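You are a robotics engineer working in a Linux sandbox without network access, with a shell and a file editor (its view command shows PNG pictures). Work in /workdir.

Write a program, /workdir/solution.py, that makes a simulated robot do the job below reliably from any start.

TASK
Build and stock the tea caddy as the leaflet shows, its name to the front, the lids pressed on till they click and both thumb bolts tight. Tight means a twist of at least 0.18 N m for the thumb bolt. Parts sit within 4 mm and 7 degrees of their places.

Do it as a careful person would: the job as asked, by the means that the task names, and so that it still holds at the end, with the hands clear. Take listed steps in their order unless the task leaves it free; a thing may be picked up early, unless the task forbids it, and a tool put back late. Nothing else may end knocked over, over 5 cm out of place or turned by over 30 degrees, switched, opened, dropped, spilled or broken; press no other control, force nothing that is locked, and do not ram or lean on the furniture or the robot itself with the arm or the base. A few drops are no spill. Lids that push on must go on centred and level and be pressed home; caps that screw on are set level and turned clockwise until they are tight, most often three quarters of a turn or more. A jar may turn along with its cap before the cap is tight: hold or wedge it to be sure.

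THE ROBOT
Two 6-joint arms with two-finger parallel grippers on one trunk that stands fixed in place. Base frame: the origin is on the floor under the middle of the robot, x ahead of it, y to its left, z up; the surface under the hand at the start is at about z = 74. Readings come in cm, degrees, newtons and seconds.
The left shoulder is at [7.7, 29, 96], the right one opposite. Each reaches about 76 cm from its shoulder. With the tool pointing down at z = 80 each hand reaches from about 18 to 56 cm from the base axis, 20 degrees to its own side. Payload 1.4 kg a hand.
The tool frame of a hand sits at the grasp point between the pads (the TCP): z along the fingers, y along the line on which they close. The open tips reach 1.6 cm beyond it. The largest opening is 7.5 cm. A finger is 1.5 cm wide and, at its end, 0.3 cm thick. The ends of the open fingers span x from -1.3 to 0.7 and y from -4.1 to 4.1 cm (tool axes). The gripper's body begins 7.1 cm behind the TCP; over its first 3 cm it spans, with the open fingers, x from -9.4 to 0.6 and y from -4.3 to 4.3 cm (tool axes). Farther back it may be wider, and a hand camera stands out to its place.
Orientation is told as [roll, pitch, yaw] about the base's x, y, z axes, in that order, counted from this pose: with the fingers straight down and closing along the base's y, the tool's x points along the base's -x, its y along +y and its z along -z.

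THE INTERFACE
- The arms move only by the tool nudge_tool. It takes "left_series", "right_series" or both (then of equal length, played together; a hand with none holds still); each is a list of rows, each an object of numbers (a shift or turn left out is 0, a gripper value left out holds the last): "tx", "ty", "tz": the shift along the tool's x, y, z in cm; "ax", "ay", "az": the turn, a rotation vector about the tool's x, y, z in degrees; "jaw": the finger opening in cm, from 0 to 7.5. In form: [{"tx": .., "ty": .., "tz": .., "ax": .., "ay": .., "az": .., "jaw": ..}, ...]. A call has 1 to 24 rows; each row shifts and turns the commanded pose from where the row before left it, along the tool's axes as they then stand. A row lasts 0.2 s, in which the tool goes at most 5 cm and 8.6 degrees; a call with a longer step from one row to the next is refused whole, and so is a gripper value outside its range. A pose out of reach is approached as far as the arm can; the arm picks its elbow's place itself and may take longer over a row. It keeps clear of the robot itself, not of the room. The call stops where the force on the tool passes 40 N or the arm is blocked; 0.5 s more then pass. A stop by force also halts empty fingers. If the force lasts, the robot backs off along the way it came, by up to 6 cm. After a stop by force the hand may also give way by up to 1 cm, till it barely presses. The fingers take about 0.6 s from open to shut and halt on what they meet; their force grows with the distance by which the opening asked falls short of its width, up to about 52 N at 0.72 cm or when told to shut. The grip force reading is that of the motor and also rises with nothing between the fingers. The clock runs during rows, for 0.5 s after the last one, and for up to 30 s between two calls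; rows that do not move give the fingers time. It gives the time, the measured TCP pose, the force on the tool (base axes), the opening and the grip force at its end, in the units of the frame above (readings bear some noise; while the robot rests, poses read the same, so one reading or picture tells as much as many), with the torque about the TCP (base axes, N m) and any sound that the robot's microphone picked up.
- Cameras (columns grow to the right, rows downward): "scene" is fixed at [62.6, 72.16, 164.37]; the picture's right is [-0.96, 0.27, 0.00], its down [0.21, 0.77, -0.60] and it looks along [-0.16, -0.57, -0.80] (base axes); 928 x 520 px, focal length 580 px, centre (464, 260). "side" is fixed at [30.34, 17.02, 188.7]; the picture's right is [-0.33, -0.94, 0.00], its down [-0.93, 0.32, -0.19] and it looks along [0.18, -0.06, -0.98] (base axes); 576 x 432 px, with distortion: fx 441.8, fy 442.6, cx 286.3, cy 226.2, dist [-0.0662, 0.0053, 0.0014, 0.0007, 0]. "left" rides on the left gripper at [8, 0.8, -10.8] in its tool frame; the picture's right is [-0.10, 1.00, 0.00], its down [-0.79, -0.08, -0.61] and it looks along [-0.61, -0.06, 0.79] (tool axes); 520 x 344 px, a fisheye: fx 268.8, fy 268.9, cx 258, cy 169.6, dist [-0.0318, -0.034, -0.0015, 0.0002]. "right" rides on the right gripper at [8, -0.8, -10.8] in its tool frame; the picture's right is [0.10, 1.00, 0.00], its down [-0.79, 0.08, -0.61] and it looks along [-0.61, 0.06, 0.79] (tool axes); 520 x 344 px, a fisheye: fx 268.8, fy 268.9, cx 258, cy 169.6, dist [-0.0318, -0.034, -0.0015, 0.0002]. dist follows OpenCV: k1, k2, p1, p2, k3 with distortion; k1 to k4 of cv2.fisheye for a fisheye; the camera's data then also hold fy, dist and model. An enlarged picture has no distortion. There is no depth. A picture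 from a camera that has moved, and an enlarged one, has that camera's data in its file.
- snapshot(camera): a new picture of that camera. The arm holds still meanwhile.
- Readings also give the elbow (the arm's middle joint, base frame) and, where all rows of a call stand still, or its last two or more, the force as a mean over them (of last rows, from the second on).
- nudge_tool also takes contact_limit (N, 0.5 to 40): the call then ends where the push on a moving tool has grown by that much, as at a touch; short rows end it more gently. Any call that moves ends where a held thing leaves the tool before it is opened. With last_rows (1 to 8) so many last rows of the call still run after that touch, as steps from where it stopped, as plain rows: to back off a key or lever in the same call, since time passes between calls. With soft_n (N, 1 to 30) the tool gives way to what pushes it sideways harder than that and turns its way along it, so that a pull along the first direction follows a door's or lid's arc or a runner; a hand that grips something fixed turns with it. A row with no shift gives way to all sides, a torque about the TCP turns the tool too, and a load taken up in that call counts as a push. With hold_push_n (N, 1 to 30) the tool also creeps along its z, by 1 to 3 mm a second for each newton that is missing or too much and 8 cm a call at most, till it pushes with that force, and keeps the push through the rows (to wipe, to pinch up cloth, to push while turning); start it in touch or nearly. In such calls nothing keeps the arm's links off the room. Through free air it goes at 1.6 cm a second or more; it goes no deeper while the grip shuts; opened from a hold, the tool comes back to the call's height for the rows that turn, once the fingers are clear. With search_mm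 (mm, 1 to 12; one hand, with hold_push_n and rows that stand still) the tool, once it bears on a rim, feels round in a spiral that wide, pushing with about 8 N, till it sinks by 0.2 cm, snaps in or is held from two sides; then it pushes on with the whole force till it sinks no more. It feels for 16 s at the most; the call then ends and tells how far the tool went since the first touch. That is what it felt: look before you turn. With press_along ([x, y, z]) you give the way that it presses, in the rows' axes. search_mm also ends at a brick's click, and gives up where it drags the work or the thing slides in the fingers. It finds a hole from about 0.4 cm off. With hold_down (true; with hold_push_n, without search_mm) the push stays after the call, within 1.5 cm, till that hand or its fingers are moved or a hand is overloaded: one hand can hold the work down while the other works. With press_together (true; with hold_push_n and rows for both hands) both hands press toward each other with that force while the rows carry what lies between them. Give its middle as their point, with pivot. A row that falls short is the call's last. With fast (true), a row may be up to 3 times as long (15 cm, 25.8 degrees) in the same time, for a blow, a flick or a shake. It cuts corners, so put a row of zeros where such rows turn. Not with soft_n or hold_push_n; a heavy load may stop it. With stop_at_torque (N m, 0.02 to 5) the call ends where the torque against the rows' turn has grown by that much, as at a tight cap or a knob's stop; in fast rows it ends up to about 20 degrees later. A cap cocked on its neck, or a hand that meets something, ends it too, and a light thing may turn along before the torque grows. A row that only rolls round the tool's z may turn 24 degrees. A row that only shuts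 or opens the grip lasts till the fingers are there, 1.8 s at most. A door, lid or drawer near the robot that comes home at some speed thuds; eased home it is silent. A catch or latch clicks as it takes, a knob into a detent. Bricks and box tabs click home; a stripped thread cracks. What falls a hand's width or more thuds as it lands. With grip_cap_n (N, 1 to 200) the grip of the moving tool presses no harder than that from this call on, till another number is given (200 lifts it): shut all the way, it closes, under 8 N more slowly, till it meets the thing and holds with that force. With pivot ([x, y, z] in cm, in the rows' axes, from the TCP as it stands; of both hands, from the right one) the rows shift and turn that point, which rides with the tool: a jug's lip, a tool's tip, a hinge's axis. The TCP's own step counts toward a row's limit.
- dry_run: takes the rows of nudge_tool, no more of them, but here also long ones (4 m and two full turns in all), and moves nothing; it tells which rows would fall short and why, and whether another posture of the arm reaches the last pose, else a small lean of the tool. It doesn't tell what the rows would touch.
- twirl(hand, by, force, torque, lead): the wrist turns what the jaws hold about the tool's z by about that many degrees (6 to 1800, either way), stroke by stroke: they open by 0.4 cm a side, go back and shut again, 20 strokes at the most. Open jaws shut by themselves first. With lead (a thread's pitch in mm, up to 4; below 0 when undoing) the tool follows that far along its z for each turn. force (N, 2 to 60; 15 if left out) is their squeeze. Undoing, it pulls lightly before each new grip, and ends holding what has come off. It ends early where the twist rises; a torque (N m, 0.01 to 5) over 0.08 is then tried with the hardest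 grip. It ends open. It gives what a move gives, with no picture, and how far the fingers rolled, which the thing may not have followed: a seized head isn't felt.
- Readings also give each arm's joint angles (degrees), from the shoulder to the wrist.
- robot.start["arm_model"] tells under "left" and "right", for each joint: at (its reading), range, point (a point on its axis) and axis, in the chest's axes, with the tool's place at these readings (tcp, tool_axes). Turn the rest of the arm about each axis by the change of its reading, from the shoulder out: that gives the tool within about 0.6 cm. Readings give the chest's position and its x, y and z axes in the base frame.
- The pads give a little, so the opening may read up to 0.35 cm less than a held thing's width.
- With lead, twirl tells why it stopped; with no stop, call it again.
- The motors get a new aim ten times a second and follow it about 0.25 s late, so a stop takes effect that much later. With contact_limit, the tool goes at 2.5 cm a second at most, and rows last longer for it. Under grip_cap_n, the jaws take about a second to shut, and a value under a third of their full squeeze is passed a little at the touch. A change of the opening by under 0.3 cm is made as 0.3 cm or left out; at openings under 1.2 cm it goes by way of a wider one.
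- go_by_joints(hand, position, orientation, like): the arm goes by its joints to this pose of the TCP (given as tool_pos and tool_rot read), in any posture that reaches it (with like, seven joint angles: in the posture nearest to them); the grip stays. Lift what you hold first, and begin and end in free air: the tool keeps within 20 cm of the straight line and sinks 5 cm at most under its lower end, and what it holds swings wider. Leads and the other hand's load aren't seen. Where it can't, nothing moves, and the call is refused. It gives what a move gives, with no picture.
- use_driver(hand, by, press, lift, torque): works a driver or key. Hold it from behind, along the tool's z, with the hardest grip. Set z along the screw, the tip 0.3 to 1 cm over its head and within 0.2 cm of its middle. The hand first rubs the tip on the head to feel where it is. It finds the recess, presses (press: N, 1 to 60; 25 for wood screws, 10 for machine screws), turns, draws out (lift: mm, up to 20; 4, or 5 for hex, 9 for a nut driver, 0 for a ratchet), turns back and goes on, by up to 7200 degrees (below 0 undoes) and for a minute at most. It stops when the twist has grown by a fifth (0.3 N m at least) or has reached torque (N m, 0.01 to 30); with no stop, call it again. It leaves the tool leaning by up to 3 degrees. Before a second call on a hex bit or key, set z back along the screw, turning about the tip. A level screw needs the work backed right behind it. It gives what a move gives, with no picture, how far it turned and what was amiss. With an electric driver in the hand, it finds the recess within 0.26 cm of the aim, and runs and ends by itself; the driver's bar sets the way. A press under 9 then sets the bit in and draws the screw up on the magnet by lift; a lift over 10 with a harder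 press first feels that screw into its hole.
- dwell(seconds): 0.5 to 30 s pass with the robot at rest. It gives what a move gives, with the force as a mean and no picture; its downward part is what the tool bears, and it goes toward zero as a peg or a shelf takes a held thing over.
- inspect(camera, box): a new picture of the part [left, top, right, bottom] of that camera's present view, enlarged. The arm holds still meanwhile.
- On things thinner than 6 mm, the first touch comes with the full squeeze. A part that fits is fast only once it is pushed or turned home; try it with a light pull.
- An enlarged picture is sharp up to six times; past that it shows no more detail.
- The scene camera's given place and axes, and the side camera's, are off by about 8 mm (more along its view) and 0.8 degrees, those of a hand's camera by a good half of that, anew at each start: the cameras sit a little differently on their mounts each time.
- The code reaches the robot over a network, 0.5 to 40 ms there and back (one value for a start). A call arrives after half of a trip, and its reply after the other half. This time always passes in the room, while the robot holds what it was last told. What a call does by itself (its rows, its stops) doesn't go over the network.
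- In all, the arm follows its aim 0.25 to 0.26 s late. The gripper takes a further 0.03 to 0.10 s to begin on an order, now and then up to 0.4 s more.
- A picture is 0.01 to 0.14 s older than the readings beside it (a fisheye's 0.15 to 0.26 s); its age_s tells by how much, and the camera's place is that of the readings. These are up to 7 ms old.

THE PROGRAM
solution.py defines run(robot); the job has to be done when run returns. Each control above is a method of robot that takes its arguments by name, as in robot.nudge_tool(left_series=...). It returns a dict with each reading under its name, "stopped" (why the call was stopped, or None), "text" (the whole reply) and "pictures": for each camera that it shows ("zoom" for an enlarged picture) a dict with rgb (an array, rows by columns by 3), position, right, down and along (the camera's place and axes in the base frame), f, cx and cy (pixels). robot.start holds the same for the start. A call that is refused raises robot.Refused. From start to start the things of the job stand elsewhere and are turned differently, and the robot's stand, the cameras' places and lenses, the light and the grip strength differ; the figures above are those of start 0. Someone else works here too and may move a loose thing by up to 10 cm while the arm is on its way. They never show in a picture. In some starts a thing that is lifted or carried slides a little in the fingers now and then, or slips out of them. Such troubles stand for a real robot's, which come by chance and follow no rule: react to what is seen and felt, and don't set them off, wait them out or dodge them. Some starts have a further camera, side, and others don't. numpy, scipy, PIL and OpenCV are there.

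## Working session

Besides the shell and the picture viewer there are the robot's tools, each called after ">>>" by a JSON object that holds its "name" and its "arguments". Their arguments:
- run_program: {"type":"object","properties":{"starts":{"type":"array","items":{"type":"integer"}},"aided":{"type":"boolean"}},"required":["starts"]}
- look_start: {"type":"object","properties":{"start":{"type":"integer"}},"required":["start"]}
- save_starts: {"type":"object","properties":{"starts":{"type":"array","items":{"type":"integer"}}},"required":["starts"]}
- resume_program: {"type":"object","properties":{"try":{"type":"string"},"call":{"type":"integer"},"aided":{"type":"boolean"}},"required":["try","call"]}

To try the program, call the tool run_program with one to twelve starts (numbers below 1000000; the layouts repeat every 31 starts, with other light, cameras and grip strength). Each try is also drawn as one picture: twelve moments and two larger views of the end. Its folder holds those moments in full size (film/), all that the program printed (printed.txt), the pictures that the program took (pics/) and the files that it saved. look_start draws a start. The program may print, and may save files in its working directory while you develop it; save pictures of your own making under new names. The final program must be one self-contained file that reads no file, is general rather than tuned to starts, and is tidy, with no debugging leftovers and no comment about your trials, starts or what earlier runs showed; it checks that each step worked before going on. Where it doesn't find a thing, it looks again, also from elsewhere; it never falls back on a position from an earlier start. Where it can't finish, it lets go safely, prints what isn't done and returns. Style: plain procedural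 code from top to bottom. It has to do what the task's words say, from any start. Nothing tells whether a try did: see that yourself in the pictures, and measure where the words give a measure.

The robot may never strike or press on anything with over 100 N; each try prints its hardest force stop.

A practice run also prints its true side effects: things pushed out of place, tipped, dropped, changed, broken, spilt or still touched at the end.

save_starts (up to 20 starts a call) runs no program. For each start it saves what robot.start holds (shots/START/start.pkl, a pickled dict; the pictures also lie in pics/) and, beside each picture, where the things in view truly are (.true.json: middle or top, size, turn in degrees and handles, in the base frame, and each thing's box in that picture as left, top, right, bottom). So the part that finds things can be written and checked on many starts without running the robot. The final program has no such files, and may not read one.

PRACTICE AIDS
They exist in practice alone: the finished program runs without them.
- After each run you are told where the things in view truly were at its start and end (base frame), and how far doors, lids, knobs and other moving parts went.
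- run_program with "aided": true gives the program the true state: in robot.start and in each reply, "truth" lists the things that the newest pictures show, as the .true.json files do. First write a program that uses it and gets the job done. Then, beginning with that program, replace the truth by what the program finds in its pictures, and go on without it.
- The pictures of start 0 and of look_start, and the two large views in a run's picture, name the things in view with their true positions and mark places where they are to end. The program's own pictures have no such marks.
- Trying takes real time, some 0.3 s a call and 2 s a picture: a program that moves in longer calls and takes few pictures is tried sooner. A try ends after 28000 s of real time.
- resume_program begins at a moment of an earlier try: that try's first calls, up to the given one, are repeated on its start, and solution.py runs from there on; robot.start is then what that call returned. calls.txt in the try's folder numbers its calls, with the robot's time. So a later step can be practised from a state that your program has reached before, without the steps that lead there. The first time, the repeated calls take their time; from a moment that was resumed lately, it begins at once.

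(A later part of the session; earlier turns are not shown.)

```bash
cd /workdir; cat src/j_bolts.py src/k_tray.py src/w_run.py src/x_dev.py
```

```text
# ---------------------------------------------------------------- tightening the bolts

BOLT_HOME = BAR_LEVEL + BAR_HEIGHT - BOLT_LENGTH
STROKE_OPENING = 4.6
TIGHT = 0.18


def on_bolt(seat, yaw, tilt):
    """The hand's pose for a grip on the head of the bolt in this seat; the pads cover all of its travel."""
    return spin(yaw, seat_pose(seat)[:3, 3]) @ grip_pose(tilt, 0, BOLT_HOME - THREAD_LEVEL + BOLT_LENGTH + 0.5)


def plan_strokes(seat, bolt):
    """The hand, its tilt and the headings from and to which it can best turn a bolt; None if neither reaches."""
    best, points, scene = (np.inf, None), gripper_points(STROKE_OPENING), nearby(bolt["T"], [bolt])
    yaws = np.arange(120, -121, -10)
    for hand, tilt in itertools.product(STATE["hands"].values(), (20, 30, 40, 50)):
        poses = [on_bolt(seat, yaw, tilt) for yaw in yaws]
        costs = np.array([max(strain(hand, raised(T, rise)) for rise in (0, 3)) for T in poses])
        for k in np.flatnonzero(costs < np.inf):
            if clearance(poses[k:k + 1], points, scene) < 0:
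                costs[k] = np.inf
        for first, count in itertools.product(range(len(yaws)), range(4, 19, 2)):
            if first + count < len(yaws):
                cost = costs[first:first + count + 1].max() + 25 / count + tilt / 60
                best = min(best, (cost, (hand, tilt, yaws[first], yaws[first + count])), key=FIRST)
    return best[1]


def arc(seat, tilt, start, end, step, drop=0.0):
    """Poses round a bolt's head from one heading to another, sinking by drop on the way."""
    parts = np.linspace(0, 1, int(abs(end - start) / step) + 2)[1:]
    return [raised(on_bolt(seat, start + part * (end - start), tilt), -part * drop) for part in parts]


def turn_back(hand, seat, tilt, start):
    """Opens the fingers and goes back round the bolt's head to where the strokes start."""
    set_jaw(hand, STROKE_OPENING)
    drive(hand, arc(seat, tilt, tool_angles(hand["T"])[0], start, 16), fast=True)


def twists(hand, seat, tilt, start):
    """Turns the hand clockwise in short steps, and reads the twist against it after each."""
    readings = []
    for yaw in start - 8 * np.arange(5):
        drive(hand, arc(seat, tilt, yaw, yaw - 8, 9) * 2, True)
        readings.append(STATE["reply"][hand["side"] + "_ft_torque"][2])
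    return np.array(readings)


def bolt_gap(hand, seat, bolt):
    """How far a bolt's collar stands above the bar."""
    tray = seat["on"]
    put(bolt, tray["T"] @ frame((seat["local"][0, 3], 0, BOLT_HOME + 0.25)), tray, np.array([0.03, 0.03, 0.3, 0, 0, 0]))
    look(hand, bolt, [play(tray, 0.2, 1), play(tray, 1, 5)], None, True, tray)
    return bolt["local"][2, 3] - BOLT_HOME


def run_down(seat, bolt, hand, tilt, start, end):
    """Turns a bolt stroke by stroke till it is down and holds the twist. Gives the twist (N m), or 0."""
    hand["width"] = GRIPS["bolt"][0]
    for stroke in range(int(3600 / (start - end))):
        if stroke % 3 == 0 and not sight(hand, seat["on"]):
            break
        settle(hand, on_bolt(seat, start, tilt), within=0.15, tries=2 if stroke else 4)
        set_jaw(hand, 0, grip_cap_n=200)
        gripped = grips(hand, bolt)
        stopped = gripped and not drive(hand, arc(seat, tilt, start, end, 8, 0.15), True, stop_at_torque=0.2)
        turn_back(hand, seat, tilt, start)
        if not gripped:
            break
        if stopped and sight(hand, seat["on"]):
            # The joints' friction shows in the readings, so the same steps are first made with open fingers.
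            idle = twists(hand, seat, tilt, start)
            turn_back(hand, seat, tilt, start)
            settle(hand, on_bolt(seat, start, tilt), within=0.15, tries=2)
            set_jaw(hand, 0)
            twist = np.sort(twists(hand, seat, tilt, start) - np.median(idle))[-2:].mean()
            turn_back(hand, seat, tilt, start)
            if twist > TIGHT:
                return twist
    return 0


def tighten(seat):
    """Screws the bolt in this seat tight. False if it isn't seen to be down and felt to be tight."""
    bolt = min(things_of("bolt"), key=lambda bolt: norm((bolt["T"] - seat_pose(seat))[:3, 3]))
    for _ in range(3):
        plan = relocate(["tray"]) and plan_strokes(seat, bolt)
        if not plan:
            return False
        hand, tilt, start, _ = plan
        park(STATE["hands"][OTHER[hand["side"]]], [on_bolt(seat, yaw, tilt) for yaw in plan[2:]])
        if travel(hand, raised(on_bolt(seat, start, tilt), 3), STROKE_OPENING) and sight(hand, seat["on"]):
            twist = run_down(seat, bolt, *plan)
            gap = bolt_gap(hand, seat, bolt)
            drive(hand, line(hand["T"], raised(hand["T"], 3)))
            if twist > TIGHT and gap < 0.3:
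                print(f"Bolt tight: {twist:.2f} N m.")
                return True
    return False


# ---------------------------------------------------------------- the name to the front

def lettering(hand, tray):
    """The share of light marks in the middle of the tray's near face, beyond that at its ends; None if unseen."""
    x, z = np.meshgrid(np.arange(-11, 11, 0.1), np.arange(0.6, 3.4, 0.1))
    face = np.stack([x, 0 * x - 6.65, z], -1)
    view = take_view(hand["side"], carry(tray["T"], face[::6, ::20].reshape(-1, 3)))
    if not (view and register(view)):
        return None
    P, eye = carry(tray["T"], face), view["camera"]["T"][:3, 3]
    uv, depth = project(view, P), cast(whole_scene(), eye, unit(P - eye).reshape(-1, 3))[0]
    seen = in_picture(view, uv) & (depth.reshape(x.shape) > norm(P - eye) - 0.3)
    middle, ends = seen & (np.abs(x) < 5), seen & (np.abs(x) > 7)
    if min(middle.mean(), ends.mean()) < 0.15:
        return None
    level = sample(view["image"], uv)[..., :2].mean(-1)
    light = level > 1.2 * np.median(level[middle | ends])
    return light[middle].mean() - light[ends].mean()


def shows_name(tray):
    """Whether the name is on the face toward the robot; None if that face can't be seen."""
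    if tray["T"][1, 0] > 0:
        put(tray, tray["T"] @ spin(180), None, sliding(0.3, 0.5))
    for number in (2, 1):
        for hand in STATE["hands"].values():
            travel(hand, lookout(hand, number), 7.5)
            search([take_view(hand["side"])])
        shares = [share for hand in STATE["hands"].values() if (share := lettering(hand, tray)) is not None]
        if shares:
            return bool(max(shares) > 0.1)
    return None


def half_turn(hand, H, G, start, turn, rise):
    """The hand's way from its grip H on the tray: up, away from the leaflet, round, and back over the tray's place."""
    near = frame((38, 10 * SIDE[hand["side"]], TABLE + rise), start[:3, :3])
    first, last = [within_reach(hand, raised(T, rise)) for T in (H, start @ spin(turn) @ G)]
    circle = [near @ spin(turn * part) @ G for part in np.linspace(0.12, 0.88, 28)]
    return [first] + line(first, circle[0], 1.5) + circle[1:] + line(circle[-1], last, 1.5)


def plan_turn(tray):
    """The best way for one hand to turn the tray round by a long wall: a move with a path, or None.

    To reach the far wall the fingers may have to come aslant or askew; the tray squares up as it is lifted.
    """
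    start, scene, tips, best = tray["T"], known([tray]), GRIPS["tray"][1], dict(cost=np.inf)
    opening, points = wide_opening(GRIPS["tray"][0]), surface(tray["shape"], 0.3)
    for slant, skew, along, tilt, wall, flip, hand in itertools.product(
            (0, 6, 12, 17), (0, -6, 6), (0, -2.5, 2.5), (0, -12, 12), (-TRAY_WALL, TRAY_WALL), (0, 180),
            STATE["hands"].values()):
        G = spin(flip, (0, wall, 0)) @ grip_pose(tilt, along, tips)
        H = start @ frame((0, wall, tips + 0.025 * slant), rot([slant, 0, skew])) @ frame((0, -wall, -tips)) @ G
        cost, end = slant / 8 + abs(skew) / 4 + abs(along) / 2 + abs(tilt) / 30, start @ spin(180) @ G
        cost += sum(stance(hand, [T], 3, opening, scene)[0] for T in (H, end)) if cost < best["cost"] else 0
        for rise, turn in itertools.product((7, 10, 13, 16), (180, -180)) if cost < best["cost"] else ():
            path = half_turn(hand, H, G, start, turn, rise)
            if (min(joint_room(joints_for(hand, T)) for T in path[::2]) > 1
                    and clearance([T @ inv(G) for T in path[::2]], points, scene + [PLATE]) > 2):
                best = dict(new_move(cost, hand, tray, start, H, end), path=path)
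                break
    return best if best["cost"] < np.inf else None


def name_to_front():
    """Sees to it that the tray's name faces the robot. False if it doesn't in the end."""
    tray = things_of("tray")[0]
    for _ in range(4):
        named = shows_name(tray) if relocate(["tray"]) else None
        if named is not False:
            return bool(named)
        move = plan_turn(tray)
        if not move:
            return False
        hand, path, seat = move["hand"], move["path"], dict(on=None, local=tray["T"] @ spin(180), sunk=0)
        park(STATE["hands"][OTHER[hand["side"]]], path[::6])
        try:
            if pick(move):
                if not (drive(hand, line(hand["T"], path[0]) + path) and measure_held(hand, 2, False, True)
                        and insert(hand, seat, 0)):
                    return False
                let_go(hand, seat)
        except Dropped:
            find_dropped(hand, [])
    return False


# ---------------------------------------------------------------- the job

def build():
    """Does the leaflet's steps in their order, till one fails. Gives those that are left undone."""
    seats = all_seats()
    steps = ["name to the front"] + [seat["kind"] + " in place" for seat in seats] + ["bolt tight"] * 2
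    survey(least=3)
    if not things_of("tray")[0]["known"]:
        return steps
    STATE["front"] = min(corners_of(thing)[:, 0].min() for thing in known())
    if not name_to_front():
        return steps
    for number, seat in enumerate(seats):
        if not fill(seat, seats):
            return steps[1 + number:]
    return ["bolt tight" for seat in seats[-2:] if not tighten(seat)]


def withdraw(hand):
    """Takes a hand away from the work. What it still holds is first let down till it rests on something."""
    if hand["holds"]:
        hand["holds"] = None
        press(hand, 3, 24)
        set_jaw(hand, 7.5)
        drive(hand, line(hand["T"], within_reach(hand, raised(hand["T"], 5))))
    travel(hand, lookout(hand, 0), 7.5)


def run(robot):
    set_up(robot)
    try:
        undone = build()
    except robot.Refused as refusal:
        undone = [f"all that was left when the robot refused a call ({refusal})"]
    for hand in sorted(STATE["hands"].values(), key=lambda hand: hand["parked"] is not None):
        withdraw(hand)
    print("Not done: " + ", ".join(undone) + "." if undone else "The tea caddy is built and stocked.")


import pickle, time, os, sys
cv2.setNumThreads(1)
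np.set_printoptions(precision=2, suppress=True, linewidth=190)
DEV = dict(calls=0, log=None, n=0, t0=time.time(), truth={})
def drawing(view, things, scene, scale=2, box=None, span=3):
    im=cv2.resize((255*np.clip(view['image'][...,::-1]/1.3,0,1)**.75).astype(np.uint8),None,fx=scale,fy=scale,interpolation=cv2.INTER_CUBIC)
    e=edges(view,things,scene) if things else dict(uv=[])
    if len(e['uv']):
        off,sure=match(view,e,span)
        for u,n,o,s,w in zip(e['uv'],e['normal'],off,sure,e['weight']):
            t=n[::-1]*(1,-1); col=(0,255,0) if s>.3 and abs(o)<1.1 else (0,0,255)
            a,b=[tuple((((u+k*t*(.5+w)+.5)*scale-.5)*16).astype(int)) for k in (-1,1)]
            cv2.line(im,a,b,col,1,cv2.LINE_AA,4)
    if box is not None:
        u=project(view,box[0]); im=cv2.getRectSubPix(im,(box[1],box[1]),tuple(float(x) for x in (u+.5)*scale))
    return im
def log(*a):
    if DEV['log']: print('%d/%.0f'%(DEV['calls'],STATE['reply']['time']),*a,file=DEV['log'],flush=True)
class Counted:
    def __init__(s,r): s.r=r; s.start=r.start; s.Refused=r.Refused
    def __getattr__(s,n):
        def f(**k):
            DEV['calls']+=1; r=getattr(s.r,n)(**k)
            if r.get('truth'): DEV['truth']=r['truth']
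            if DEV.get('op') is not None: DEV['op']['replies'].append((n,k.get('camera'),packed(r)))
            odd=[l for l in r['text'].split('\n') if l and "joints allow" not in l and "stops so far" not in l and not l.startswith(('time','left_','right_','chest'))]
            if odd and (n not in('snapshot','inspect') or 'heard' in r['text']): log('  TEXT',n,' | '.join(odd)[:400])
            return r
        return f
def mark(name):
    S={k:v for k,v in STATE.items() if k!='robot'}
    keep={n:c['whole'] for n,c in S['cameras'].items()}
    for c in S['cameras'].values():
        w=c['whole']; c['whole']=dict(w,slopes={},light=None,image=np.zeros(w['image'].shape,np.uint8))
    S['reply']={k:v for k,v in S['reply'].items() if k!='pictures'}
    import gzip; pickle.dump((DEV['calls'],S),gzip.open(f'state_{name}.pkl','wb',1))
    for n,c in S['cameras'].items(): c['whole']=keep[n]
    log('MARK',name,'real %.0f'%(time.time()-DEV['t0']))
def load(path):
    import gzip; DEV['calls'],S=pickle.load(gzip.open(path,'rb')); STATE.clear(); STATE.update(S)
    for t in STATE['things']: t['shape']=SHAPES[t['kind']]
    for h in STATE['hands'].values(): h.setdefault('width',0); h['shape']=gripper_shape(h['opening'])
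    for b in STATE['bodies']:
        if b['kind']=='fingers': b['shape']=finger_shape(7.5)
_set_up=set_up
def begin(robot,path=None):
    DEV['log']=open('log.txt','w'); os.makedirs('ov',exist_ok=True); r=Counted(robot)
    DEV['rec']=open('rec.pkl','wb'); pickle.dump(dict(name='begin',path=path,start=packed(robot.start)),DEV['rec']); DEV['depth']=1
    if path: load(path); STATE['robot']=r; take_readings(robot.start)
    else: _set_up(r)
    DEV['depth']=0
    return r
def in_tray(T):
    D=inv(things_of('tray')[0]['T'])@T; return np.r_[D[:3,3],rvec(rot([0,0,-heading(D[:,0])])@D[:3,:3])[:2],heading(D[:,0])]
def true_in_tray(thing):
    L=DEV['truth']; L=L.get('things',L) if isinstance(L,dict) else L
    tr=[t for t in L if t['name']=='tea caddy']; me=[t for t in L if thing['kind'].split()[0] in t['name']]
    if not tr or not me: return ''
    t=min(me,key=lambda t:norm(np.array(t['centre'])-thing['T'][:3,3])); tr=tr[0]; yaw=wrap(tr['yaw']+90,180)-90
    return 'true %s yaw %.0f tilt %s'%(rot([0,0,-yaw])@(np.array(t['centre'])-tr['centre'])+[0,0,2-t['size'][2]/2],wrap(t['yaw']-yaw),t['tilt'])
_press=press
def press(hand,force,*a,**o):
    T=hand['T']; _press(hand,force,*a,**o); log('  press',force,o,(hand['T']-T)[:3,3],STATE['reply'][hand['side']+'_ft_force'])
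_cm=choose_move
def choose_move(seat,seats,failed):
    t=time.time(); m=_cm(seat,seats,failed); log('PLAN',seat['kind'],'%.1f'%m['cost'],*([m['hand']['side'],np.array(tool_angles(m['H'])).round(),(inv(m['thing']['T'])@m['H']@frame(PAD))[:3,3],'direct' if m['seat'] is seat else seat_pose(m['seat'])[:3,3]] if m['cost']<99 else []),'%.0fs'%(time.time()-t)); return m
_fit,_look,_drive,_register,_find=fit,look,drive,register,find
def fit(views,things,scene,*a):
    DEV['last']=(list(views),_fit(views,things,scene,*a)); DEV['fits']=DEV.get('fits',0)+1; DEV.setdefault('tallies',[]).append(DEV['last']); del DEV['tallies'][:-4]; return DEV['last'][1]
def register(view,but=()):
    n=DEV.get('fits',0); ok=_register(view,but); DEV['fits']=n; DEV['tallies']=[]
    if 'last' in DEV and (not ok or support(DEV['last'][1])<.62): log('  register',[n for n,c in STATE['cameras'].items() if c is view['camera']],ok,'%.2f of %.0f'%(support(DEV['last'][1]),DEV['last'][1][1,...,0].sum()))
    return ok
def find(thing,views):
    T=thing['T']; near=thing['known']; ok=_find(thing,views)
    if near or not ok: log('  find',thing['kind'],ok,T[:2,3] if near else '',thing['T'][:2,3] if ok else '')
    return ok
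def look(hand,thing,*a,**k):
    L=thing['local']; DEV['fits']=0; DEV['tallies']=[]; s=_look(hand,thing,*a,**k); DEV['n']+=1; sc=whole_scene(); names=[]
    views,t=min(DEV['tallies'][-2:],key=lambda vt:abs(support(vt[1])-s)+9*(len(vt[0])!=len(DEV['last'][0])))
    for k,v in enumerate(views):
        nm=[n for n,c in STATE['cameras'].items() if c is v['camera']][0]; names.append('%s%.2f/%.0f'%(nm[:2],support(t[:,k]),t[1,k,:,0].sum()))
        if DEV.get('ov',True): cv2.imwrite(DEV.get('ovdir','')+'ov/%03d_%d.jpg'%(DEV['n'],k),drawing(v,known(),sc,2 if k==0 else 1))
    log('look#%d'%DEV['n'],thing['kind'],'%.2f'%s,'x%d'%DEV['fits'] if DEV['fits']>1 else '',' '.join(names),'d',between(L,thing['local']),'at',in_tray(thing['T']),true_in_tray(thing) if hand['holds'] or thing['on'] else '')
    return s
def drive(hand,path,touching=False,jaw=None,**o):
    q0=hand['on']['q'].copy(); want=joints_for(hand,path[-1]); ok=_drive(hand,path,touching,jaw,**o)
    log('  drive',hand['side'][0],len(path),'T' if touching else '',ok,'dq',want-q0,'eq',hand['on']['q']-want,'e',(hand['T']-path[-1])[:3,3],'F',np.array(STATE['reply'][hand['side']+'_ft_force']).round(),'o',hand['opening'])
    return ok

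def packed(r):
    r=dict(r); r['pictures']={n:dict(p,rgb=cv2.imencode('.png',np.asarray(p['rgb']),[cv2.IMWRITE_PNG_COMPRESSION,1])[1]) for n,p in r.get('pictures',{}).items()}; return r
def encode(x):
    if isinstance(x,dict):
        if 'rows' in x: return ('body',[b is x for b in STATE['bodies']].index(True))
        if 'focal' in x: return ('view',x.get('op'))
        return {k:encode(v) for k,v in x.items()}
    if isinstance(x,list): return [encode(v) for v in x]
    return x
def recorded(name):
    f=globals()[name]
    def g(*a,**k):
        if DEV.get('depth',1): return f(*a,**k)
        DEV['ops']=DEV.get('ops',0)+1
        op=DEV['op']=dict(name=name,n=DEV['ops'],calls=DEV['calls'],looks=DEV['n'],args=encode(list(a)),kw=encode(k),replies=[],flags=[(t['sunk'],t['done'],t['lost']) for t in STATE['things']],hands=[(encode(h['holds']),h['parked']) for h in STATE['hands'].values()],widths=[h['width'] for h in STATE['hands'].values()])
        DEV['depth']=1
        try:
            r=f(*a,**k)
            if isinstance(r,dict) and 'focal' in r: r['op']=op['n']
            return r
        finally: DEV['depth']=0; DEV['op']=None; pickle.dump(op,DEV['rec']); DEV['rec'].flush()
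    globals()[name]=g
for _n in ('call','take_view','calibrate_camera','search','register','sight','lies_as_believed','measure_held','take_hold','put_in','is_seated','touched','bolt_gap','put','loosen','look'): recorded(_n)
def set_up(robot): begin(robot) if 'rec' not in DEV and DEV.get('depth')!=1 else _set_up(robot)
_fill,_tighten,_ntf,_lettering=fill,tighten,name_to_front,lettering
def fill(seat,seats):
    ok=_fill(seat,seats); mark([s is seat for s in seats].index(True)); return ok
def tighten(seat):
    ok=_tighten(seat); mark(20+int(seat['local'][0,3]>0)); return ok
def name_to_front():
    mark('survey'); ok=_ntf(); mark('name'); return ok
def lettering(hand,tray):
    s=_lettering(hand,tray); log('LETTERING',hand['side'],s); return s
```

```bash
cd /workdir; cat src/d_belief.py src/h_look.py
```

```text
# ---------------------------------------------------------------- the filter: where everything is, and how surely

ARM_DOUBT = np.r_[[2.5] * 6, 0, [1.0] * 4, 0, [0.7] * 3, [0.7] * 3, [0.08] * 3, [0.5] * 3]
VIEW_DOUBT = np.array([0.3, 0.3, 0.3, 0.5, 0.5, 0.5])
HAND_DOUBT = np.array([0.1, 0.1, 0.1, 0.22, 0.22, 0.22])
LOOK_DOUBT = np.array([0.1, 0.1, 0.1, 0.35, 0.35, 0.35])


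def new_body(kind, local, on=None, size=6, **more):
    """Adds something with a pose to the filter. It rides on another body, or stands in the room."""
    first = len(STATE["drift"])
    STATE["cov"], STATE["drift"] = np.pad(STATE["cov"], (0, size)), np.pad(STATE["drift"], (0, size))
    body = dict(kind=kind, local=local, on=on, rows=slice(first, first + size), **more)
    STATE["bodies"].append(body)
    refresh()
    return body


def refresh():
    """Works out each body's pose in the room, and how that moves with the filter's numbers."""
    done = set()

    def update(body):
        if id(body) in done:
            return
        done.add(id(body))
        parent = body["on"]
        if parent:
            update(parent)
        if "errors" in body:
            body["local"] = true_pose(body["side"], body["q"], body["errors"])
        body["T"] = parent["T"] @ body["local"] if parent else body["local"]
        body["moves"] = parent["moves"].copy() if parent else np.zeros((6, len(STATE["drift"])))
        body["moves"][:, body["rows"]] = adjoint(body["T"]) @ body.get("effects", np.eye(6))

    for body in STATE["bodies"]:
        update(body)


def loosen(body, doubt, about=None):
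    """Adds doubt about a body's pose: shifts and turns in the axes of the pose about (its own if left out)."""
    A = np.diag(doubt) if about is None else adjoint(inv(body["T"]) @ about) * doubt
    STATE["cov"][body["rows"], body["rows"]] += A @ A.T


def put(body, T, on, doubt, about=None):
    """Forgets what was known of a body and sets it anew."""
    body["on"], body["local"] = on, inv(on["T"]) @ T if on else T
    STATE["cov"][body["rows"]] = 0
    STATE["cov"][:, body["rows"]] = 0
    refresh()
    loosen(body, doubt, about)


def sliding(shift, turn):
    """The doubt about something that stands on a level surface."""
    return np.array([shift, shift, 0, 0, 0, turn])


def advance(step):
    for body in STATE["bodies"]:
        if "errors" in body:
            body["errors"] = body["errors"] + step[body["rows"]]
        else:
            body["local"] = body["local"] @ screw(step[body["rows"]])
    STATE["drift"] = STATE["drift"] + step
    refresh()


def remember():
    return STATE["cov"].copy(), STATE["drift"], [dict(body) for body in STATE["bodies"]]


def recall(memory):
    STATE["cov"], STATE["drift"] = memory[0].copy(), memory[1]
    for body, copy in zip(STATE["bodies"], memory[2]):
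        body.update(copy)


def seek(views, things, scene):
    """Tries poses of the things (as one piece) in the views, as far as the doubt goes, and takes the best."""
    shown = [(view, edges(view, things, scene)) for view in views]
    shown = [(view, thinned(found, 160)) for view, found in shown if len(found["uv"]) >= 10]
    if not shown:
        return
    points = [edge_points(things, found) for _, found in shown]
    middle = points[0].mean(0)
    link = adjoint(frame(-middle)) @ (things[0]["moves"] - shown[0][0]["camera"]["moves"])
    values, axes = np.linalg.eigh(link @ STATE["cov"] @ link.T)
    sigmas = np.sqrt(np.maximum(values, 1e-10))
    random = np.random.default_rng(0)

    def placings(P, X):
        motion = (X * sigmas) @ axes.T
        turned = (P - middle) @ Rotation.from_rotvec(motion[:, 3:], degrees=True).as_matrix().transpose(0, 2, 1)
        return turned + middle + motion[:, None, :3]

    reach = [norm(np.median(norm(project(view, placings(P, np.eye(6))) - project(view, P)), axis=1))
             for (view, _), P in zip(shown, points)]
    if max(reach) < 2:
        return
    X, width = 1.25 * random.normal(size=(2500, 6)), 0.5
    for _ in range(5):
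        score = np.mean([agreement(view, found, placings(P, X), int(np.clip(round(0.5 * width * pixels), 1, 6)))
                         for (view, found), P, pixels in zip(shown, points, reach)], axis=0)
        best = X[np.argsort(0.006 * (X ** 2).sum(1) - score)[:25]]
        X = np.vstack([best, np.repeat(best, 24, axis=0) + 0.6 * width * random.normal(size=(600, 6))])
        width *= 0.62
    advance(STATE["cov"] @ link.T @ axes @ (best[0] / sigmas))


def fit(views, things, scene, spans=(6, 4, 3)):
    """Brings the models' edges onto the pictures' and updates the filter.

    Gives for each view and thing the weight of the edges that were borne out, and of all that should show: of all
    edges, and of those that tell the thing's place along its own x.
    """
    size = len(STATE["drift"])
    tally, information = np.zeros((2, len(views), len(things), 2)), np.zeros((size, size))
    for span in spans:
        matched = []
        for number, view in enumerate(views):
            found = edges(view, things, scene)
            if len(found["uv"]):
                matched.append((number, view, found, *match(view, found, span)))
        for _ in range(3):
            information, pull = np.zeros((size, size)), np.zeros(size)
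            for number, view, found, offset, sure in matched:
                P, normal, who = edge_points(things, found), found["normal"], found["who"]
                uv = project(view, P)
                miss = offset - ((uv - found["uv"]) * normal).sum(1)
                slope = np.stack([((project(view, P + 0.01 * a) - uv) * normal).sum(1) * 100 for a in np.eye(3)], 1)
                noise = np.hypot(0.5, 0.025 * norm(slope))
                weight = found["weight"] * sure / (2 * noise) ** 2
                weight = weight / (1 + (miss / np.maximum(1.3 * noise, span / 3)) ** 2) ** 2
                rows = np.c_[slope, np.radians(np.cross(P, slope))]
                for i in np.unique(who):
                    mine, link = who == i, things[i]["moves"] - view["camera"]["moves"]
                    information += link.T @ (rows[mine].T @ (rows[mine] * weight[mine, None])) @ link
                    pull += link.T @ (rows[mine].T @ (weight * miss)[mine])
                borne = found["weight"] * sure * (np.abs(miss) < 2.2 * noise)
                endwise = (unit(slope) * np.array([thing["T"][:3, 0] for thing in things])[who]).sum(1) ** 2
                tally[:, number] = [np.c_[np.bincount(who, w, len(things)), np.bincount(who, w * endwise, len(things))]
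                                    for w in (borne, found["weight"])]
            gain = np.linalg.solve(np.eye(size) + STATE["cov"] @ information, STATE["cov"])
            advance(gain @ (pull + information @ STATE["drift"]) - STATE["drift"])
    if information.any():
        STATE["cov"] = (gain + gain.T) / 2
    STATE["drift"] = np.zeros(size)
    return tally


def support(tally):
    """The share of the edges that were borne out; less where the things' ends were not."""
    borne, due = tally.reshape(2, -1, 2).sum(1)
    return min(borne[0] / max(due[0], 1e-6), (borne[1] + 1) / (due[1] + 1) + 0.15)


def arm_bodies(hand):
    """The gripper and the arm's links, as things that can be in the way."""
    points = linkage(hand["on"]["q"])[0] * [1, SIDE[hand["side"]], 1]
    bodies = [hand]
    for model, a, b in zip(LINKS, points, points[1:]):
        z = unit(b - a)
        x = unit(np.cross(z, [-a[1] + FOOT[1] * SIDE[hand["side"]], a[0] - FOOT[0], 0]))
        bodies.append(dict(T=frame(a, np.c_[x, np.cross(z, x), z]), shape=model))
    return bodies


def known(but=()):
    return [thing for thing in STATE["things"] if thing["known"] and not any(thing is other for other in but)]


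def whole_scene(but=()):
    return known(but) + [PLATE] + [body for hand in STATE["hands"].values() for body in arm_bodies(hand)]


def things_of(kind):
    return [thing for thing in STATE["things"] if thing["kind"] == kind]


def call(name, **arguments):
    """Calls the robot, and notes its readings and what it heard."""
    reply = getattr(STATE["robot"], name)(**arguments)
    STATE["heard"] += " ".join(line for line in reply["text"].split("\n") if line.startswith("heard"))
    if name not in ("snapshot", "inspect"):
        take_readings(reply)
    return reply


def take_readings(reply):
    STATE["reply"] = reply
    for side, hand in STATE["hands"].items():
        roll, pitch, yaw = reply[side + "_tool_rot"]
        arm = hand["on"]
        arm["read"] = tool(reply[side + "_tool_pos"], yaw, -pitch, roll)
        q = inverse(arm["read"], side)
        if np.abs(q - arm["q"]).max() > 0.5:
            T = true_pose(side, q, arm["errors"])
            arm["effects"] = np.array([between(T, true_pose(side, q, arm["errors"] + 0.01 * a)) * 100
                                       for a in np.eye(len(ARM_DOUBT))]).T
        # What the arm's model leaves unexplained changes as the arm moves on.
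        kept, rows = np.exp(-norm(q - arm["q"]) / 25), hand["rows"]
        hand["local"], arm["q"] = screw(kept * between(np.eye(4), hand["local"])), q
        STATE["cov"][rows] *= kept
        STATE["cov"][:, rows] *= kept
        loosen(hand, HAND_DOUBT * np.sqrt(1 - kept ** 2))
        if abs(reply[side + "_opening"] - hand["opening"]) > 0.03:
            hand["opening"] = reply[side + "_opening"]
            hand["shape"] = gripper_shape(hand["opening"])
    refresh()


def set_up(robot):
    STATE.clear()
    STATE.update(robot=robot, heard="", bodies=[], things=[], hands={}, cameras={},
                 cov=np.zeros((0, 0)), drift=np.zeros(0))
    for side in SIDE:
        size = len(ARM_DOUBT)
        arm = new_body("arm", np.eye(4), size=size, side=side, q=np.zeros(6), errors=np.zeros(size),
                       effects=np.zeros((6, size)))
        loosen(arm, ARM_DOUBT)
        STATE["hands"][side] = new_body("hand", np.eye(4), arm, side=side, opening=-1, holds=None, width=0)
    take_readings(robot.start)
    for hand in STATE["hands"].values():
        hand.update(aim=hand["on"]["read"], adrift=True, parked=None)
    for name, picture in robot.start["pictures"].items():
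        hand = STATE["hands"].get(name)
        mount = new_body("mount", inv(hand["T"]) @ given_pose(picture) if hand else given_pose(picture), hand)
        loosen(mount, np.repeat([0.45, 0.35] if hand else [0.9, 0.8], 3) * [1, 1, 1 if hand else 1.6, 1, 1, 1])
        camera = new_body("camera", np.eye(4), mount, white=white_of(picture["rgb"]), placed=False)
        camera["whole"] = make_view(picture, camera)
        STATE["cameras"][name] = camera
    counts = {"short divider": 3, "lid": 3, "post": 2, "bolt": 2}
    for kind, model in SHAPES.items():
        for _ in range(counts.get(kind, 1)):
            STATE["things"].append(new_body(kind, np.eye(4), shape=model, known=False, lost=False, done=False,
                                            sunk=HOLDERS[kind][2] if kind in HOLDERS else 0))
    for kind, (holder, places, _) in HOLDERS.items():
        for thing, place in zip(things_of(kind), places):
            thing.update(on=things_of(holder)[0], local=place)


def take_view(name, focus=None):
    """A new picture; with focus (some points), an enlarged one of these, or None if they are out of sight."""
    camera = STATE["cameras"][name]
    # Seen from afar, the things are never quite where the hands found them: such a view gets some freedom of its own.
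    middle = np.array([45, 10, TABLE]) if focus is None else focus.mean(0)
    put(camera, camera["on"]["T"], camera["on"], VIEW_DOUBT * (focus is not None or name not in SIDE), frame(middle))
    if focus is None:
        if name in SIDE:
            loosen(STATE["hands"][name], LOOK_DOUBT)
        camera["whole"] = make_view(call("snapshot", camera=name)["pictures"][name], camera)
        return camera["whole"]
    uv = project(camera["whole"], focus)
    if not in_picture(camera["whole"], uv.mean(0), 12):
        return None
    middle, half = (uv.min(0) + uv.max(0)) / 2, np.maximum(np.ptp(uv, axis=0) / 2 + 6, 40)
    size = camera["whole"]["image"].shape[1::-1]
    box = np.r_[np.maximum(middle - half, 0), np.minimum(middle + half, size)]
    return make_view(call("inspect", camera=name, box=[int(v) for v in box])["pictures"]["zoom"], camera)


# ---------------------------------------------------------------- looking round

# Poses of the left hand (mirrored for the right) from which its camera overlooks the table: place, yaw, tilt.
LOOKOUTS = (((22, 44, 104), 15, 15), ((30, 36, 102), -50, 33), ((33, 17, 98), -15, 5), ((38, 38, 96), 20, 15))
SEARCH_ORDER = ("tray", "bar", "long rack", "short rack", "stand", "creamer", "cocoa", "beaker", "black tea",
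                "green tea", "camomile", "coffee", "sugar", "lid", "post", "long divider", "short divider", "bolt")


def lookout(hand, number):
    (x, y, z), yaw, tilt = LOOKOUTS[number]
    return tool((x, y * SIDE[hand["side"]], z), yaw * SIDE[hand["side"]], tilt)


def travel(hand, goal, jaw=None):
    hand["parked"] = None
    path = route(hand, goal)
    return path is not None and drive(hand, path, jaw=jaw)


def missing(kinds=SEARCH_ORDER):
    return [thing for kind in kinds for thing in things_of(kind)
            if thing["on"] is None and (thing["lost"] or not thing["known"])]


def search(views):
    """Fits the known things to new views, and looks in them for the things that are missing."""
    tray = things_of("tray")[0]
    if not tray["known"] and not find(tray, views):
        return
    views = [view for view in views if register(view)]
    for thing in missing():
        find(thing, views)


def fixed_views():
    return [take_view(name) for name in STATE["cameras"] if name not in SIDE]


def survey(kinds=SEARCH_ORDER, least=1):
    """Looks over the table from the lookouts (at least so many) till no thing of these kinds is missing."""
    hands = [hand for hand in STATE["hands"].values() if not hand["holds"]]
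    for count in range(2 * len(LOOKOUTS)):
        views = []
        for hand in hands:
            travel(hand, frame((0, 0, -3 * (count // len(LOOKOUTS)))) @ lookout(hand, count % len(LOOKOUTS)), 7.5)
        for hand in hands:
            camera = STATE["cameras"][hand["side"]]
            earlier = camera["whole"]
            views.append(take_view(hand["side"]))
            if not camera.get("calibrated"):
                camera["calibrated"] = calibrate_camera(hand, [earlier, views[-1]]) > 0.65
        search(views + (fixed_views() if count < 2 else []))
        if count + 1 >= least and not missing(kinds):
            return True
    return False


def relocate(kinds):
    """Looks for lost things of these kinds, first with the cameras where they are. True if none is left missing."""
    if missing(kinds):
        search([take_view(name) for name in STATE["cameras"]])
    return not missing(kinds) or survey(kinds)


def park(hand, goals=()):
    """Takes a hand out of the other's way to its goals; if there is room, to where its camera watches the tray."""
    mine, other = arm_line(hand, lookout(hand, 1)).reshape(-1, 1, 1, 3), STATE["hands"][OTHER[hand["side"]]]
    number = 1 if all(norm(mine - arm_line(other, raised(T, 6))).min() > 17 for T in goals) else 0
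    if hand["parked"] != number and travel(hand, lookout(hand, number), 7.5):
        hand["parked"] = number
        search([take_view(hand["side"])])


def side_views(hand, focus):
    """Enlarged pictures of these points from the two other cameras that see most of them."""
    scene, ranked = whole_scene(), []
    for name, camera in STATE["cameras"].items():
        eye = camera["T"][:3, 3]
        if name != hand["side"] and camera["placed"] and (name not in SIDE or STATE["hands"][name]["parked"] == 1):
            depth, owner = cast(scene, eye, unit(focus - eye))[:2]
            open_view = (depth > norm(focus - eye) - 4) & in_picture(camera["whole"], project(camera["whole"], focus))
            open_view &= np.array(["rows" in scene[k] and scene[k]["kind"] != "hand" or k < 0 for k in owner])
            if open_view.mean() > 0.3:
                ranked.append((open_view.mean() + 0.1 * (name in SIDE), name, focus[open_view]))
    views = [take_view(name, shown) for _, name, shown in sorted(ranked, key=lambda option: -option[0])[:2]]
    return [view for view in views if view]


def focus_on(thing):
    """Points that fill the room round what shows of a thing; of a held one, round its lower part."""
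    corners = corners_of(thing, 1.0)
    focus = corners[0] + np.random.default_rng(0).random((80, 3)) @ (corners[[4, 2, 1]] - corners[0])
    if is_held(thing):
        focus[:, 2] = np.minimum(focus[:, 2], thing["T"][2, 3] + 5) - 1
    else:
        focus[:, 2] = np.maximum(focus[:, 2], thing["T"][2, 3] + thing["sunk"])
    return focus


def look(hand, thing, doubts, about=None, from_side=False, base=None, jolted=False):
    """Measures a thing (with its base, if given) in new pictures, and gives how well it is borne out.

    Of two doubts about its pose, the wider one is believed only if the pictures then fit well and clearly better;
    more readily if the thing was jolted. A side view that does not agree is left out.
    """
    views, group = [take_view(hand["side"])], [member for member in with_riders(base or thing) if member["known"]]
    if from_side or edges(views[0], group, whole_scene())["weight"].sum() < 20:
        views += side_views(hand, focus_on(thing))
    views = [view for view in views if register(view, group) or view is views[0]]
    own = [member is thing for member in group].index(True)
    scene, before = whole_scene(), remember()
    while True:
        needed = likely = -1
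        for doubt in doubts:
            loosen(group[0], doubt, about)
            tally = measure(views, group, scene)
            borne = min(support(tally), support(tally[:, :, own]) + 0.1 if tally[1, :, own, 0].sum() > 8 else 1)
            each = [support(tally[:, k]) if tally[1, k, :, 0].sum() > 3 else 1 for k in range(len(views))]
            score = (borne + min(borne, min(each) + 0.15)) / 2
            colour = colour_fit(views[0], group, whole_scene(group))[0]
            if score > needed and colour >= likely:
                best, sides, after, likely = borne, each[1:], remember(), 0.7 * colour
                needed = max(score + 0.12, 0.58) if jolted else max(score + 0.2, 0.66)
            recall(before)
            if score > 0.64:
                break
        if min(sides, default=1) > 0.35:
            recall(after)
            return best
        views.pop(1 + int(np.argmin(sides)))
```

```bash
cd /workdir; ls runs | tail -12; grep -hE "^(helix|plain|near|far)" runs/03[23]*/printed.txt | cut -c1-170; cat ed.py; grep -n "press\|snap\|MARK" runs/031_start3/log.txt | sed -n '/MARK 12/,$p' | head -20 | cut -c1-200
```

```text
029_start5
029_start8
030_start0
030_start3
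030_start5
030_start8
031_start0
031_start1
031_start10
031_start3
032_start3
033_start0
helix e0 [ 0.11 -0.02 -0.12] h0 -1.32 far/near [-1.36 -1.44] rot 0.1 F [1.2, 0.9, 0.3] tray [0.   0.   0.15] elbow 56 true [-5.82 -0.11  2.5 ] yaw -1 tilt 1
near e0 [ 0.11 -0.04  0.04] h0 -0.81 far/near [-0.79 -0.87] rot 0.1 F [0.7, -0.2, -0.1] tray [-0.04 -0.05 -0.  ] elbow 56 true [-5.82 -0.11  3.1 ] yaw -1 tilt 1
far e0 [-0.09 -0.08  0.06] h0 0.18 far/near [0.19 0.1 ] rot -0.0 F [1.8, 1.5, 1.8] tray [0.01 0.02 0.04] elbow 54 true [-6.35  0.14  4.1 ] yaw 0 tilt 2
helix e0 [-0.01 -0.13  0.13] h0 -0.83 far/near [-0.9  -0.94] rot -0.2 F [1.1, 1.0, 0.2] tray [-0.01 -0.03  0.04] elbow 56 true [-5.83 -0.01  3.  ] yaw -1 tilt 2
near e0 [ 0.14 -0.07  0.29] h0 -0.52 far/near [-0.51 -0.67] rot 0.4 F [1.3, 0.6, 0.2] tray [-0.02 -0.01  0.13] elbow 57 true [-5.82 -0.11  3.3 ] yaw -1 tilt 2
far e0 [-0.   -0.12  0.08] h0 -0.95 far/near [-1.07 -1.19] rot 0.8 F [0.1, -0.2, -0.4] tray [-0.07  0.07 -0.04] elbow 57 true [-5.83 -0.01  2.8 ] yaw -1 tilt 2
helix e0 [-0.07  0.15  0.04] h0 0.19 far/near [ 0.33 -0.  ] rot 0.0 F [2.1, 2.5, 1.5] tray [-0.05  0.03 -0.08] elbow 56 true [-6.29  0.55  4.  ] yaw -1 tilt 4
near e0 [0.08 0.16 0.15] h0 -0.56 far/near [-0.59 -0.69] rot 0.4 F [1.9, 1.2, -0.1] tray [-0.04 -0.05  0.04] elbow 60 true [-5.72 -0.1   3.3 ] yaw -1 tilt 4
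far e0 [0.21 0.04 0.56] h0 0.11 far/near [0.26 0.09] rot -0.2 F [1.5, 2.0, 1.6] tray [-0.05  0.06 -0.06] elbow 59 true [-6.38  0.44  4.  ] yaw -1 tilt 5
helix e0 [-0.09  0.13 -0.06] h0 0.24 far/near [0.34 0.17] rot 0.0 F [2.8, 1.3, 1.7] tray [ 0.01 -0.03  0.06] elbow 60 true [-6.46  0.23  4.1 ] yaw -1 tilt 6
near e0 [-0.07 -0.    0.03] h0 -0.06 far/near [ 0.12 -0.05] rot -0.0 F [0.1, 0.3, 5.3] tray [-0.04 -0.04 -0.04] elbow 61 true [-5.85  0.19  3.8 ] yaw -1 tilt 4
far e0 [0.01 0.09 0.1 ] h0 -0.93 far/near [-1.02 -1.02] rot 0.4 F [0.9, 1.2, -0.2] tray [-0.01  0.   -0.06] elbow 60 true [-5.73  0.    2.9 ] yaw -1 tilt 4
helix e0 [-0.08 -0.   -0.09] h0 -0.99 far/near [-1.1  -1.02] rot -0.4 F [2.0, 3.0, 0.0] tray [-0.02  0.    0.04] elbow 55 true [ 5.8 -0.   2.9] yaw 0 tilt 2
helix2 e0 [-0.03  0.03  0.02] h0 -0.76 far/near [-0.71 -0.74] rot -0.0 F [-1.6, -1.7, 0.2] tray [-0.01  0.    0.02] elbow 54 true [5.7 0.  3.2] yaw 0 tilt 2
plain e0 [ 0.06 -0.05 -0.15] h0 -0.23 far/near [-0.19 -0.28] rot 0.1 F [-0.5, -0.4, 2.2] tray [ 0.02 -0.    0.04] elbow 53 true [5.71 0.1  3.7 ] yaw 0 tilt 2
helix e0 [ 0.03 -0.08  0.13] h0 -0.80 far/near [-0.93 -0.83] rot -0.2 F [2.5, 2.1, -0.5] tray [-0.03 -0.01 -0.  ] elbow 55 true [ 5.8 -0.   3.1] yaw 0 tilt 2
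helix2 e0 [-0.09  0.06  0.08] h0 -0.85 far/near [-0.86 -0.85] rot -0.3 F [-2.9, -2.8, -0.3] tray [-0.01  0.01  0.02] elbow 55 true [5.7 0.  3.1] yaw 0 tilt 2
plain e0 [ 0.24 -0.13  0.44] h0 -0.13 far/near [-0.03 -0.16] rot 0.1 F [-3.0, -1.7, 4.0] tray [-0.   -0.    0.02] elbow 54 true [5.71 0.1  3.9 ] yaw 0 tilt 2
helix e0 [ 0.04 -0.01 -0.46] h0 -0.15 far/near [-0.04 -0.22] rot 0.2 F [0.8, 2.3, 1.6] tray [-0.03 -0.03  0.02] elbow 55 true [5.71 0.1  3.8 ] yaw 0 tilt 3
helix2 e0 [ 0.1   0.16 -0.1 ] h0 -0.77 far/near [-0.65 -0.66] rot -0.3 F [-2.3, -1.4, -0.4] tray [ 0.01 -0.02  0.03] elbow 54 true [ 5.8 -0.   3.3] yaw 0 tilt 2
plain e0 [ 0.05  0.06 -0.01] h0 -0.88 far/near [-0.86 -0.89] rot 0.2 F [-0.8, -1.8, 0.6] tray [ 0.   -0.    0.02] elbow 55 true [ 5.8 -0.1  3.1] yaw 0 tilt 2
helix e0 [ 0.02 -0.15  0.14] h0 -0.71 far/near [-0.79 -0.76] rot -0.4 F [2.2, 2.4, -1.3] tray [-0.04 -0.01  0.01] elbow 56 true [ 5.8 -0.   3.2] yaw 0 tilt 2
helix2 e0 [-0.03 -0.02 -0.32] h0 -0.85 far/near [-0.92 -0.93] rot 0.1 F [0.6, 0.2, 0.9] tray [-0.01 -0.01  0.01] elbow 55 true [ 5.8 -0.   3. ] yaw 0 tilt 2
plain e0 [ 0.   -0.07  0.1 ] h0 -0.83 far/near [-0.73 -0.69] rot -0.3 F [-1.9, -2.2, -0.2] tray [ 0.05 -0.    0.06] elbow 55 true [ 5.8 -0.   3.1] yaw 0 tilt 2
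helix e0 [-0.05 -0.05 -0.26] h0 -0.84 far/near [-0.88 -0.92] rot 0.1 F [0.0, 0.4, -0.4] tray [-0.01 -0.    0.02] elbow 56 true [ 5.8 -0.1  3.1] yaw 0 tilt 2
helix2 e0 [ 0.01 -0.05  0.02] h0 -0.60 far/near [-0.57 -0.64] rot 0.1 F [0.3, -0.3, 0.0] tray [-0.02 -0.    0.01] elbow 55 true [ 5.8 -0.   3.4] yaw 0 tilt 2
plain e0 [ 0.09 -0.2   0.05] h0 -0.24 far/near [-0.17 -0.19] rot 0.1 F [-1.0, -1.5, 1.6] tray [ 0.   -0.01  0.03] elbow 54 true [ 5.7 -0.1  3.8] yaw 0 tilt 2
def sub(f,a,b,n=1):
    s=open('/workdir/src/'+f).read(); assert s.count(a)>=1,(f,a); open('/workdir/src/'+f,'w').write(s.replace(a,b) if n==0 else s.replace(a,b,n))
def span(f,a,b,new):
    s=open('/workdir/src/'+f).read(); i=s.index(a); j=s.index(b,i) if b else len(s); open('/workdir/src/'+f,'w').write(s[:i]+new+s[j:])
449:570/780 MARK 12 real 1612
475:602/844   press 8 {'search_mm': 4} [-0.1   0.16 -0.62] [-4.9, -2.5, 8.4]
478:607/849   press 10 {} [-0.    0.02 -0.01] [-6.9, -4.1, 11.2]
479:608/850   press 18 {} [ 0.03 -0.   -0.09] [-6.9, -3.8, 14.6]
480:609/850   TEXT nudge_tool heard: snap
481:609/852   press 28 {} [ 0.14  0.1  -0.21] [-10.5, -6.9, 23.7]
517:662/917   press 10 {} [-0.02 -0.05 -0.09] [-1.8, 0.3, 8.2]
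518:663/919   press 18 {} [ 0.03 -0.04 -0.11] [-3.4, 1.9, 13.7]
519:664/920   press 28 {} [ 0.04 -0.06 -0.1 ] [-7.9, 5.2, 20.1]
538:689/945   press 10 {} [ 0.03  0.   -0.09] [-0.7, 0.7, 8.9]
539:690/947   press 18 {} [-0.02 -0.04 -0.08] [-3.2, 1.7, 13.4]
540:691/949   press 28 {} [ 0.04 -0.02 -0.14] [-8.4, 5.2, 21.0]
552:707/965   press 10 {} [ 0.01 -0.03 -0.09] [-1.4, 1.7, 8.6]
553:708/967   press 18 {} [ 0.   -0.03 -0.04] [-3.5, 1.9, 12.9]
554:709/969   press 28 {} [ 0.02 -0.13 -0.16] [-9.0, 4.5, 20.0]
568:727/987   press 10 {} [ 0.07 -0.06 -0.08] [-1.8, 1.1, 9.4]
569:728/988   press 18 {} [-0.02  0.   -0.09] [-3.6, 1.9, 13.7]
570:729/990   press 28 {} [ 0.02 -0.14 -0.14] [-10.0, 5.8, 21.1]
588:753/1013   press 10 {} [ 0.06 -0.01 -0.09] [-3.6, 2.0, 8.5]
589:754/1014   press 18 {} [-0.04  0.01 -0.08] [-5.0, 2.2, 13.0]
```

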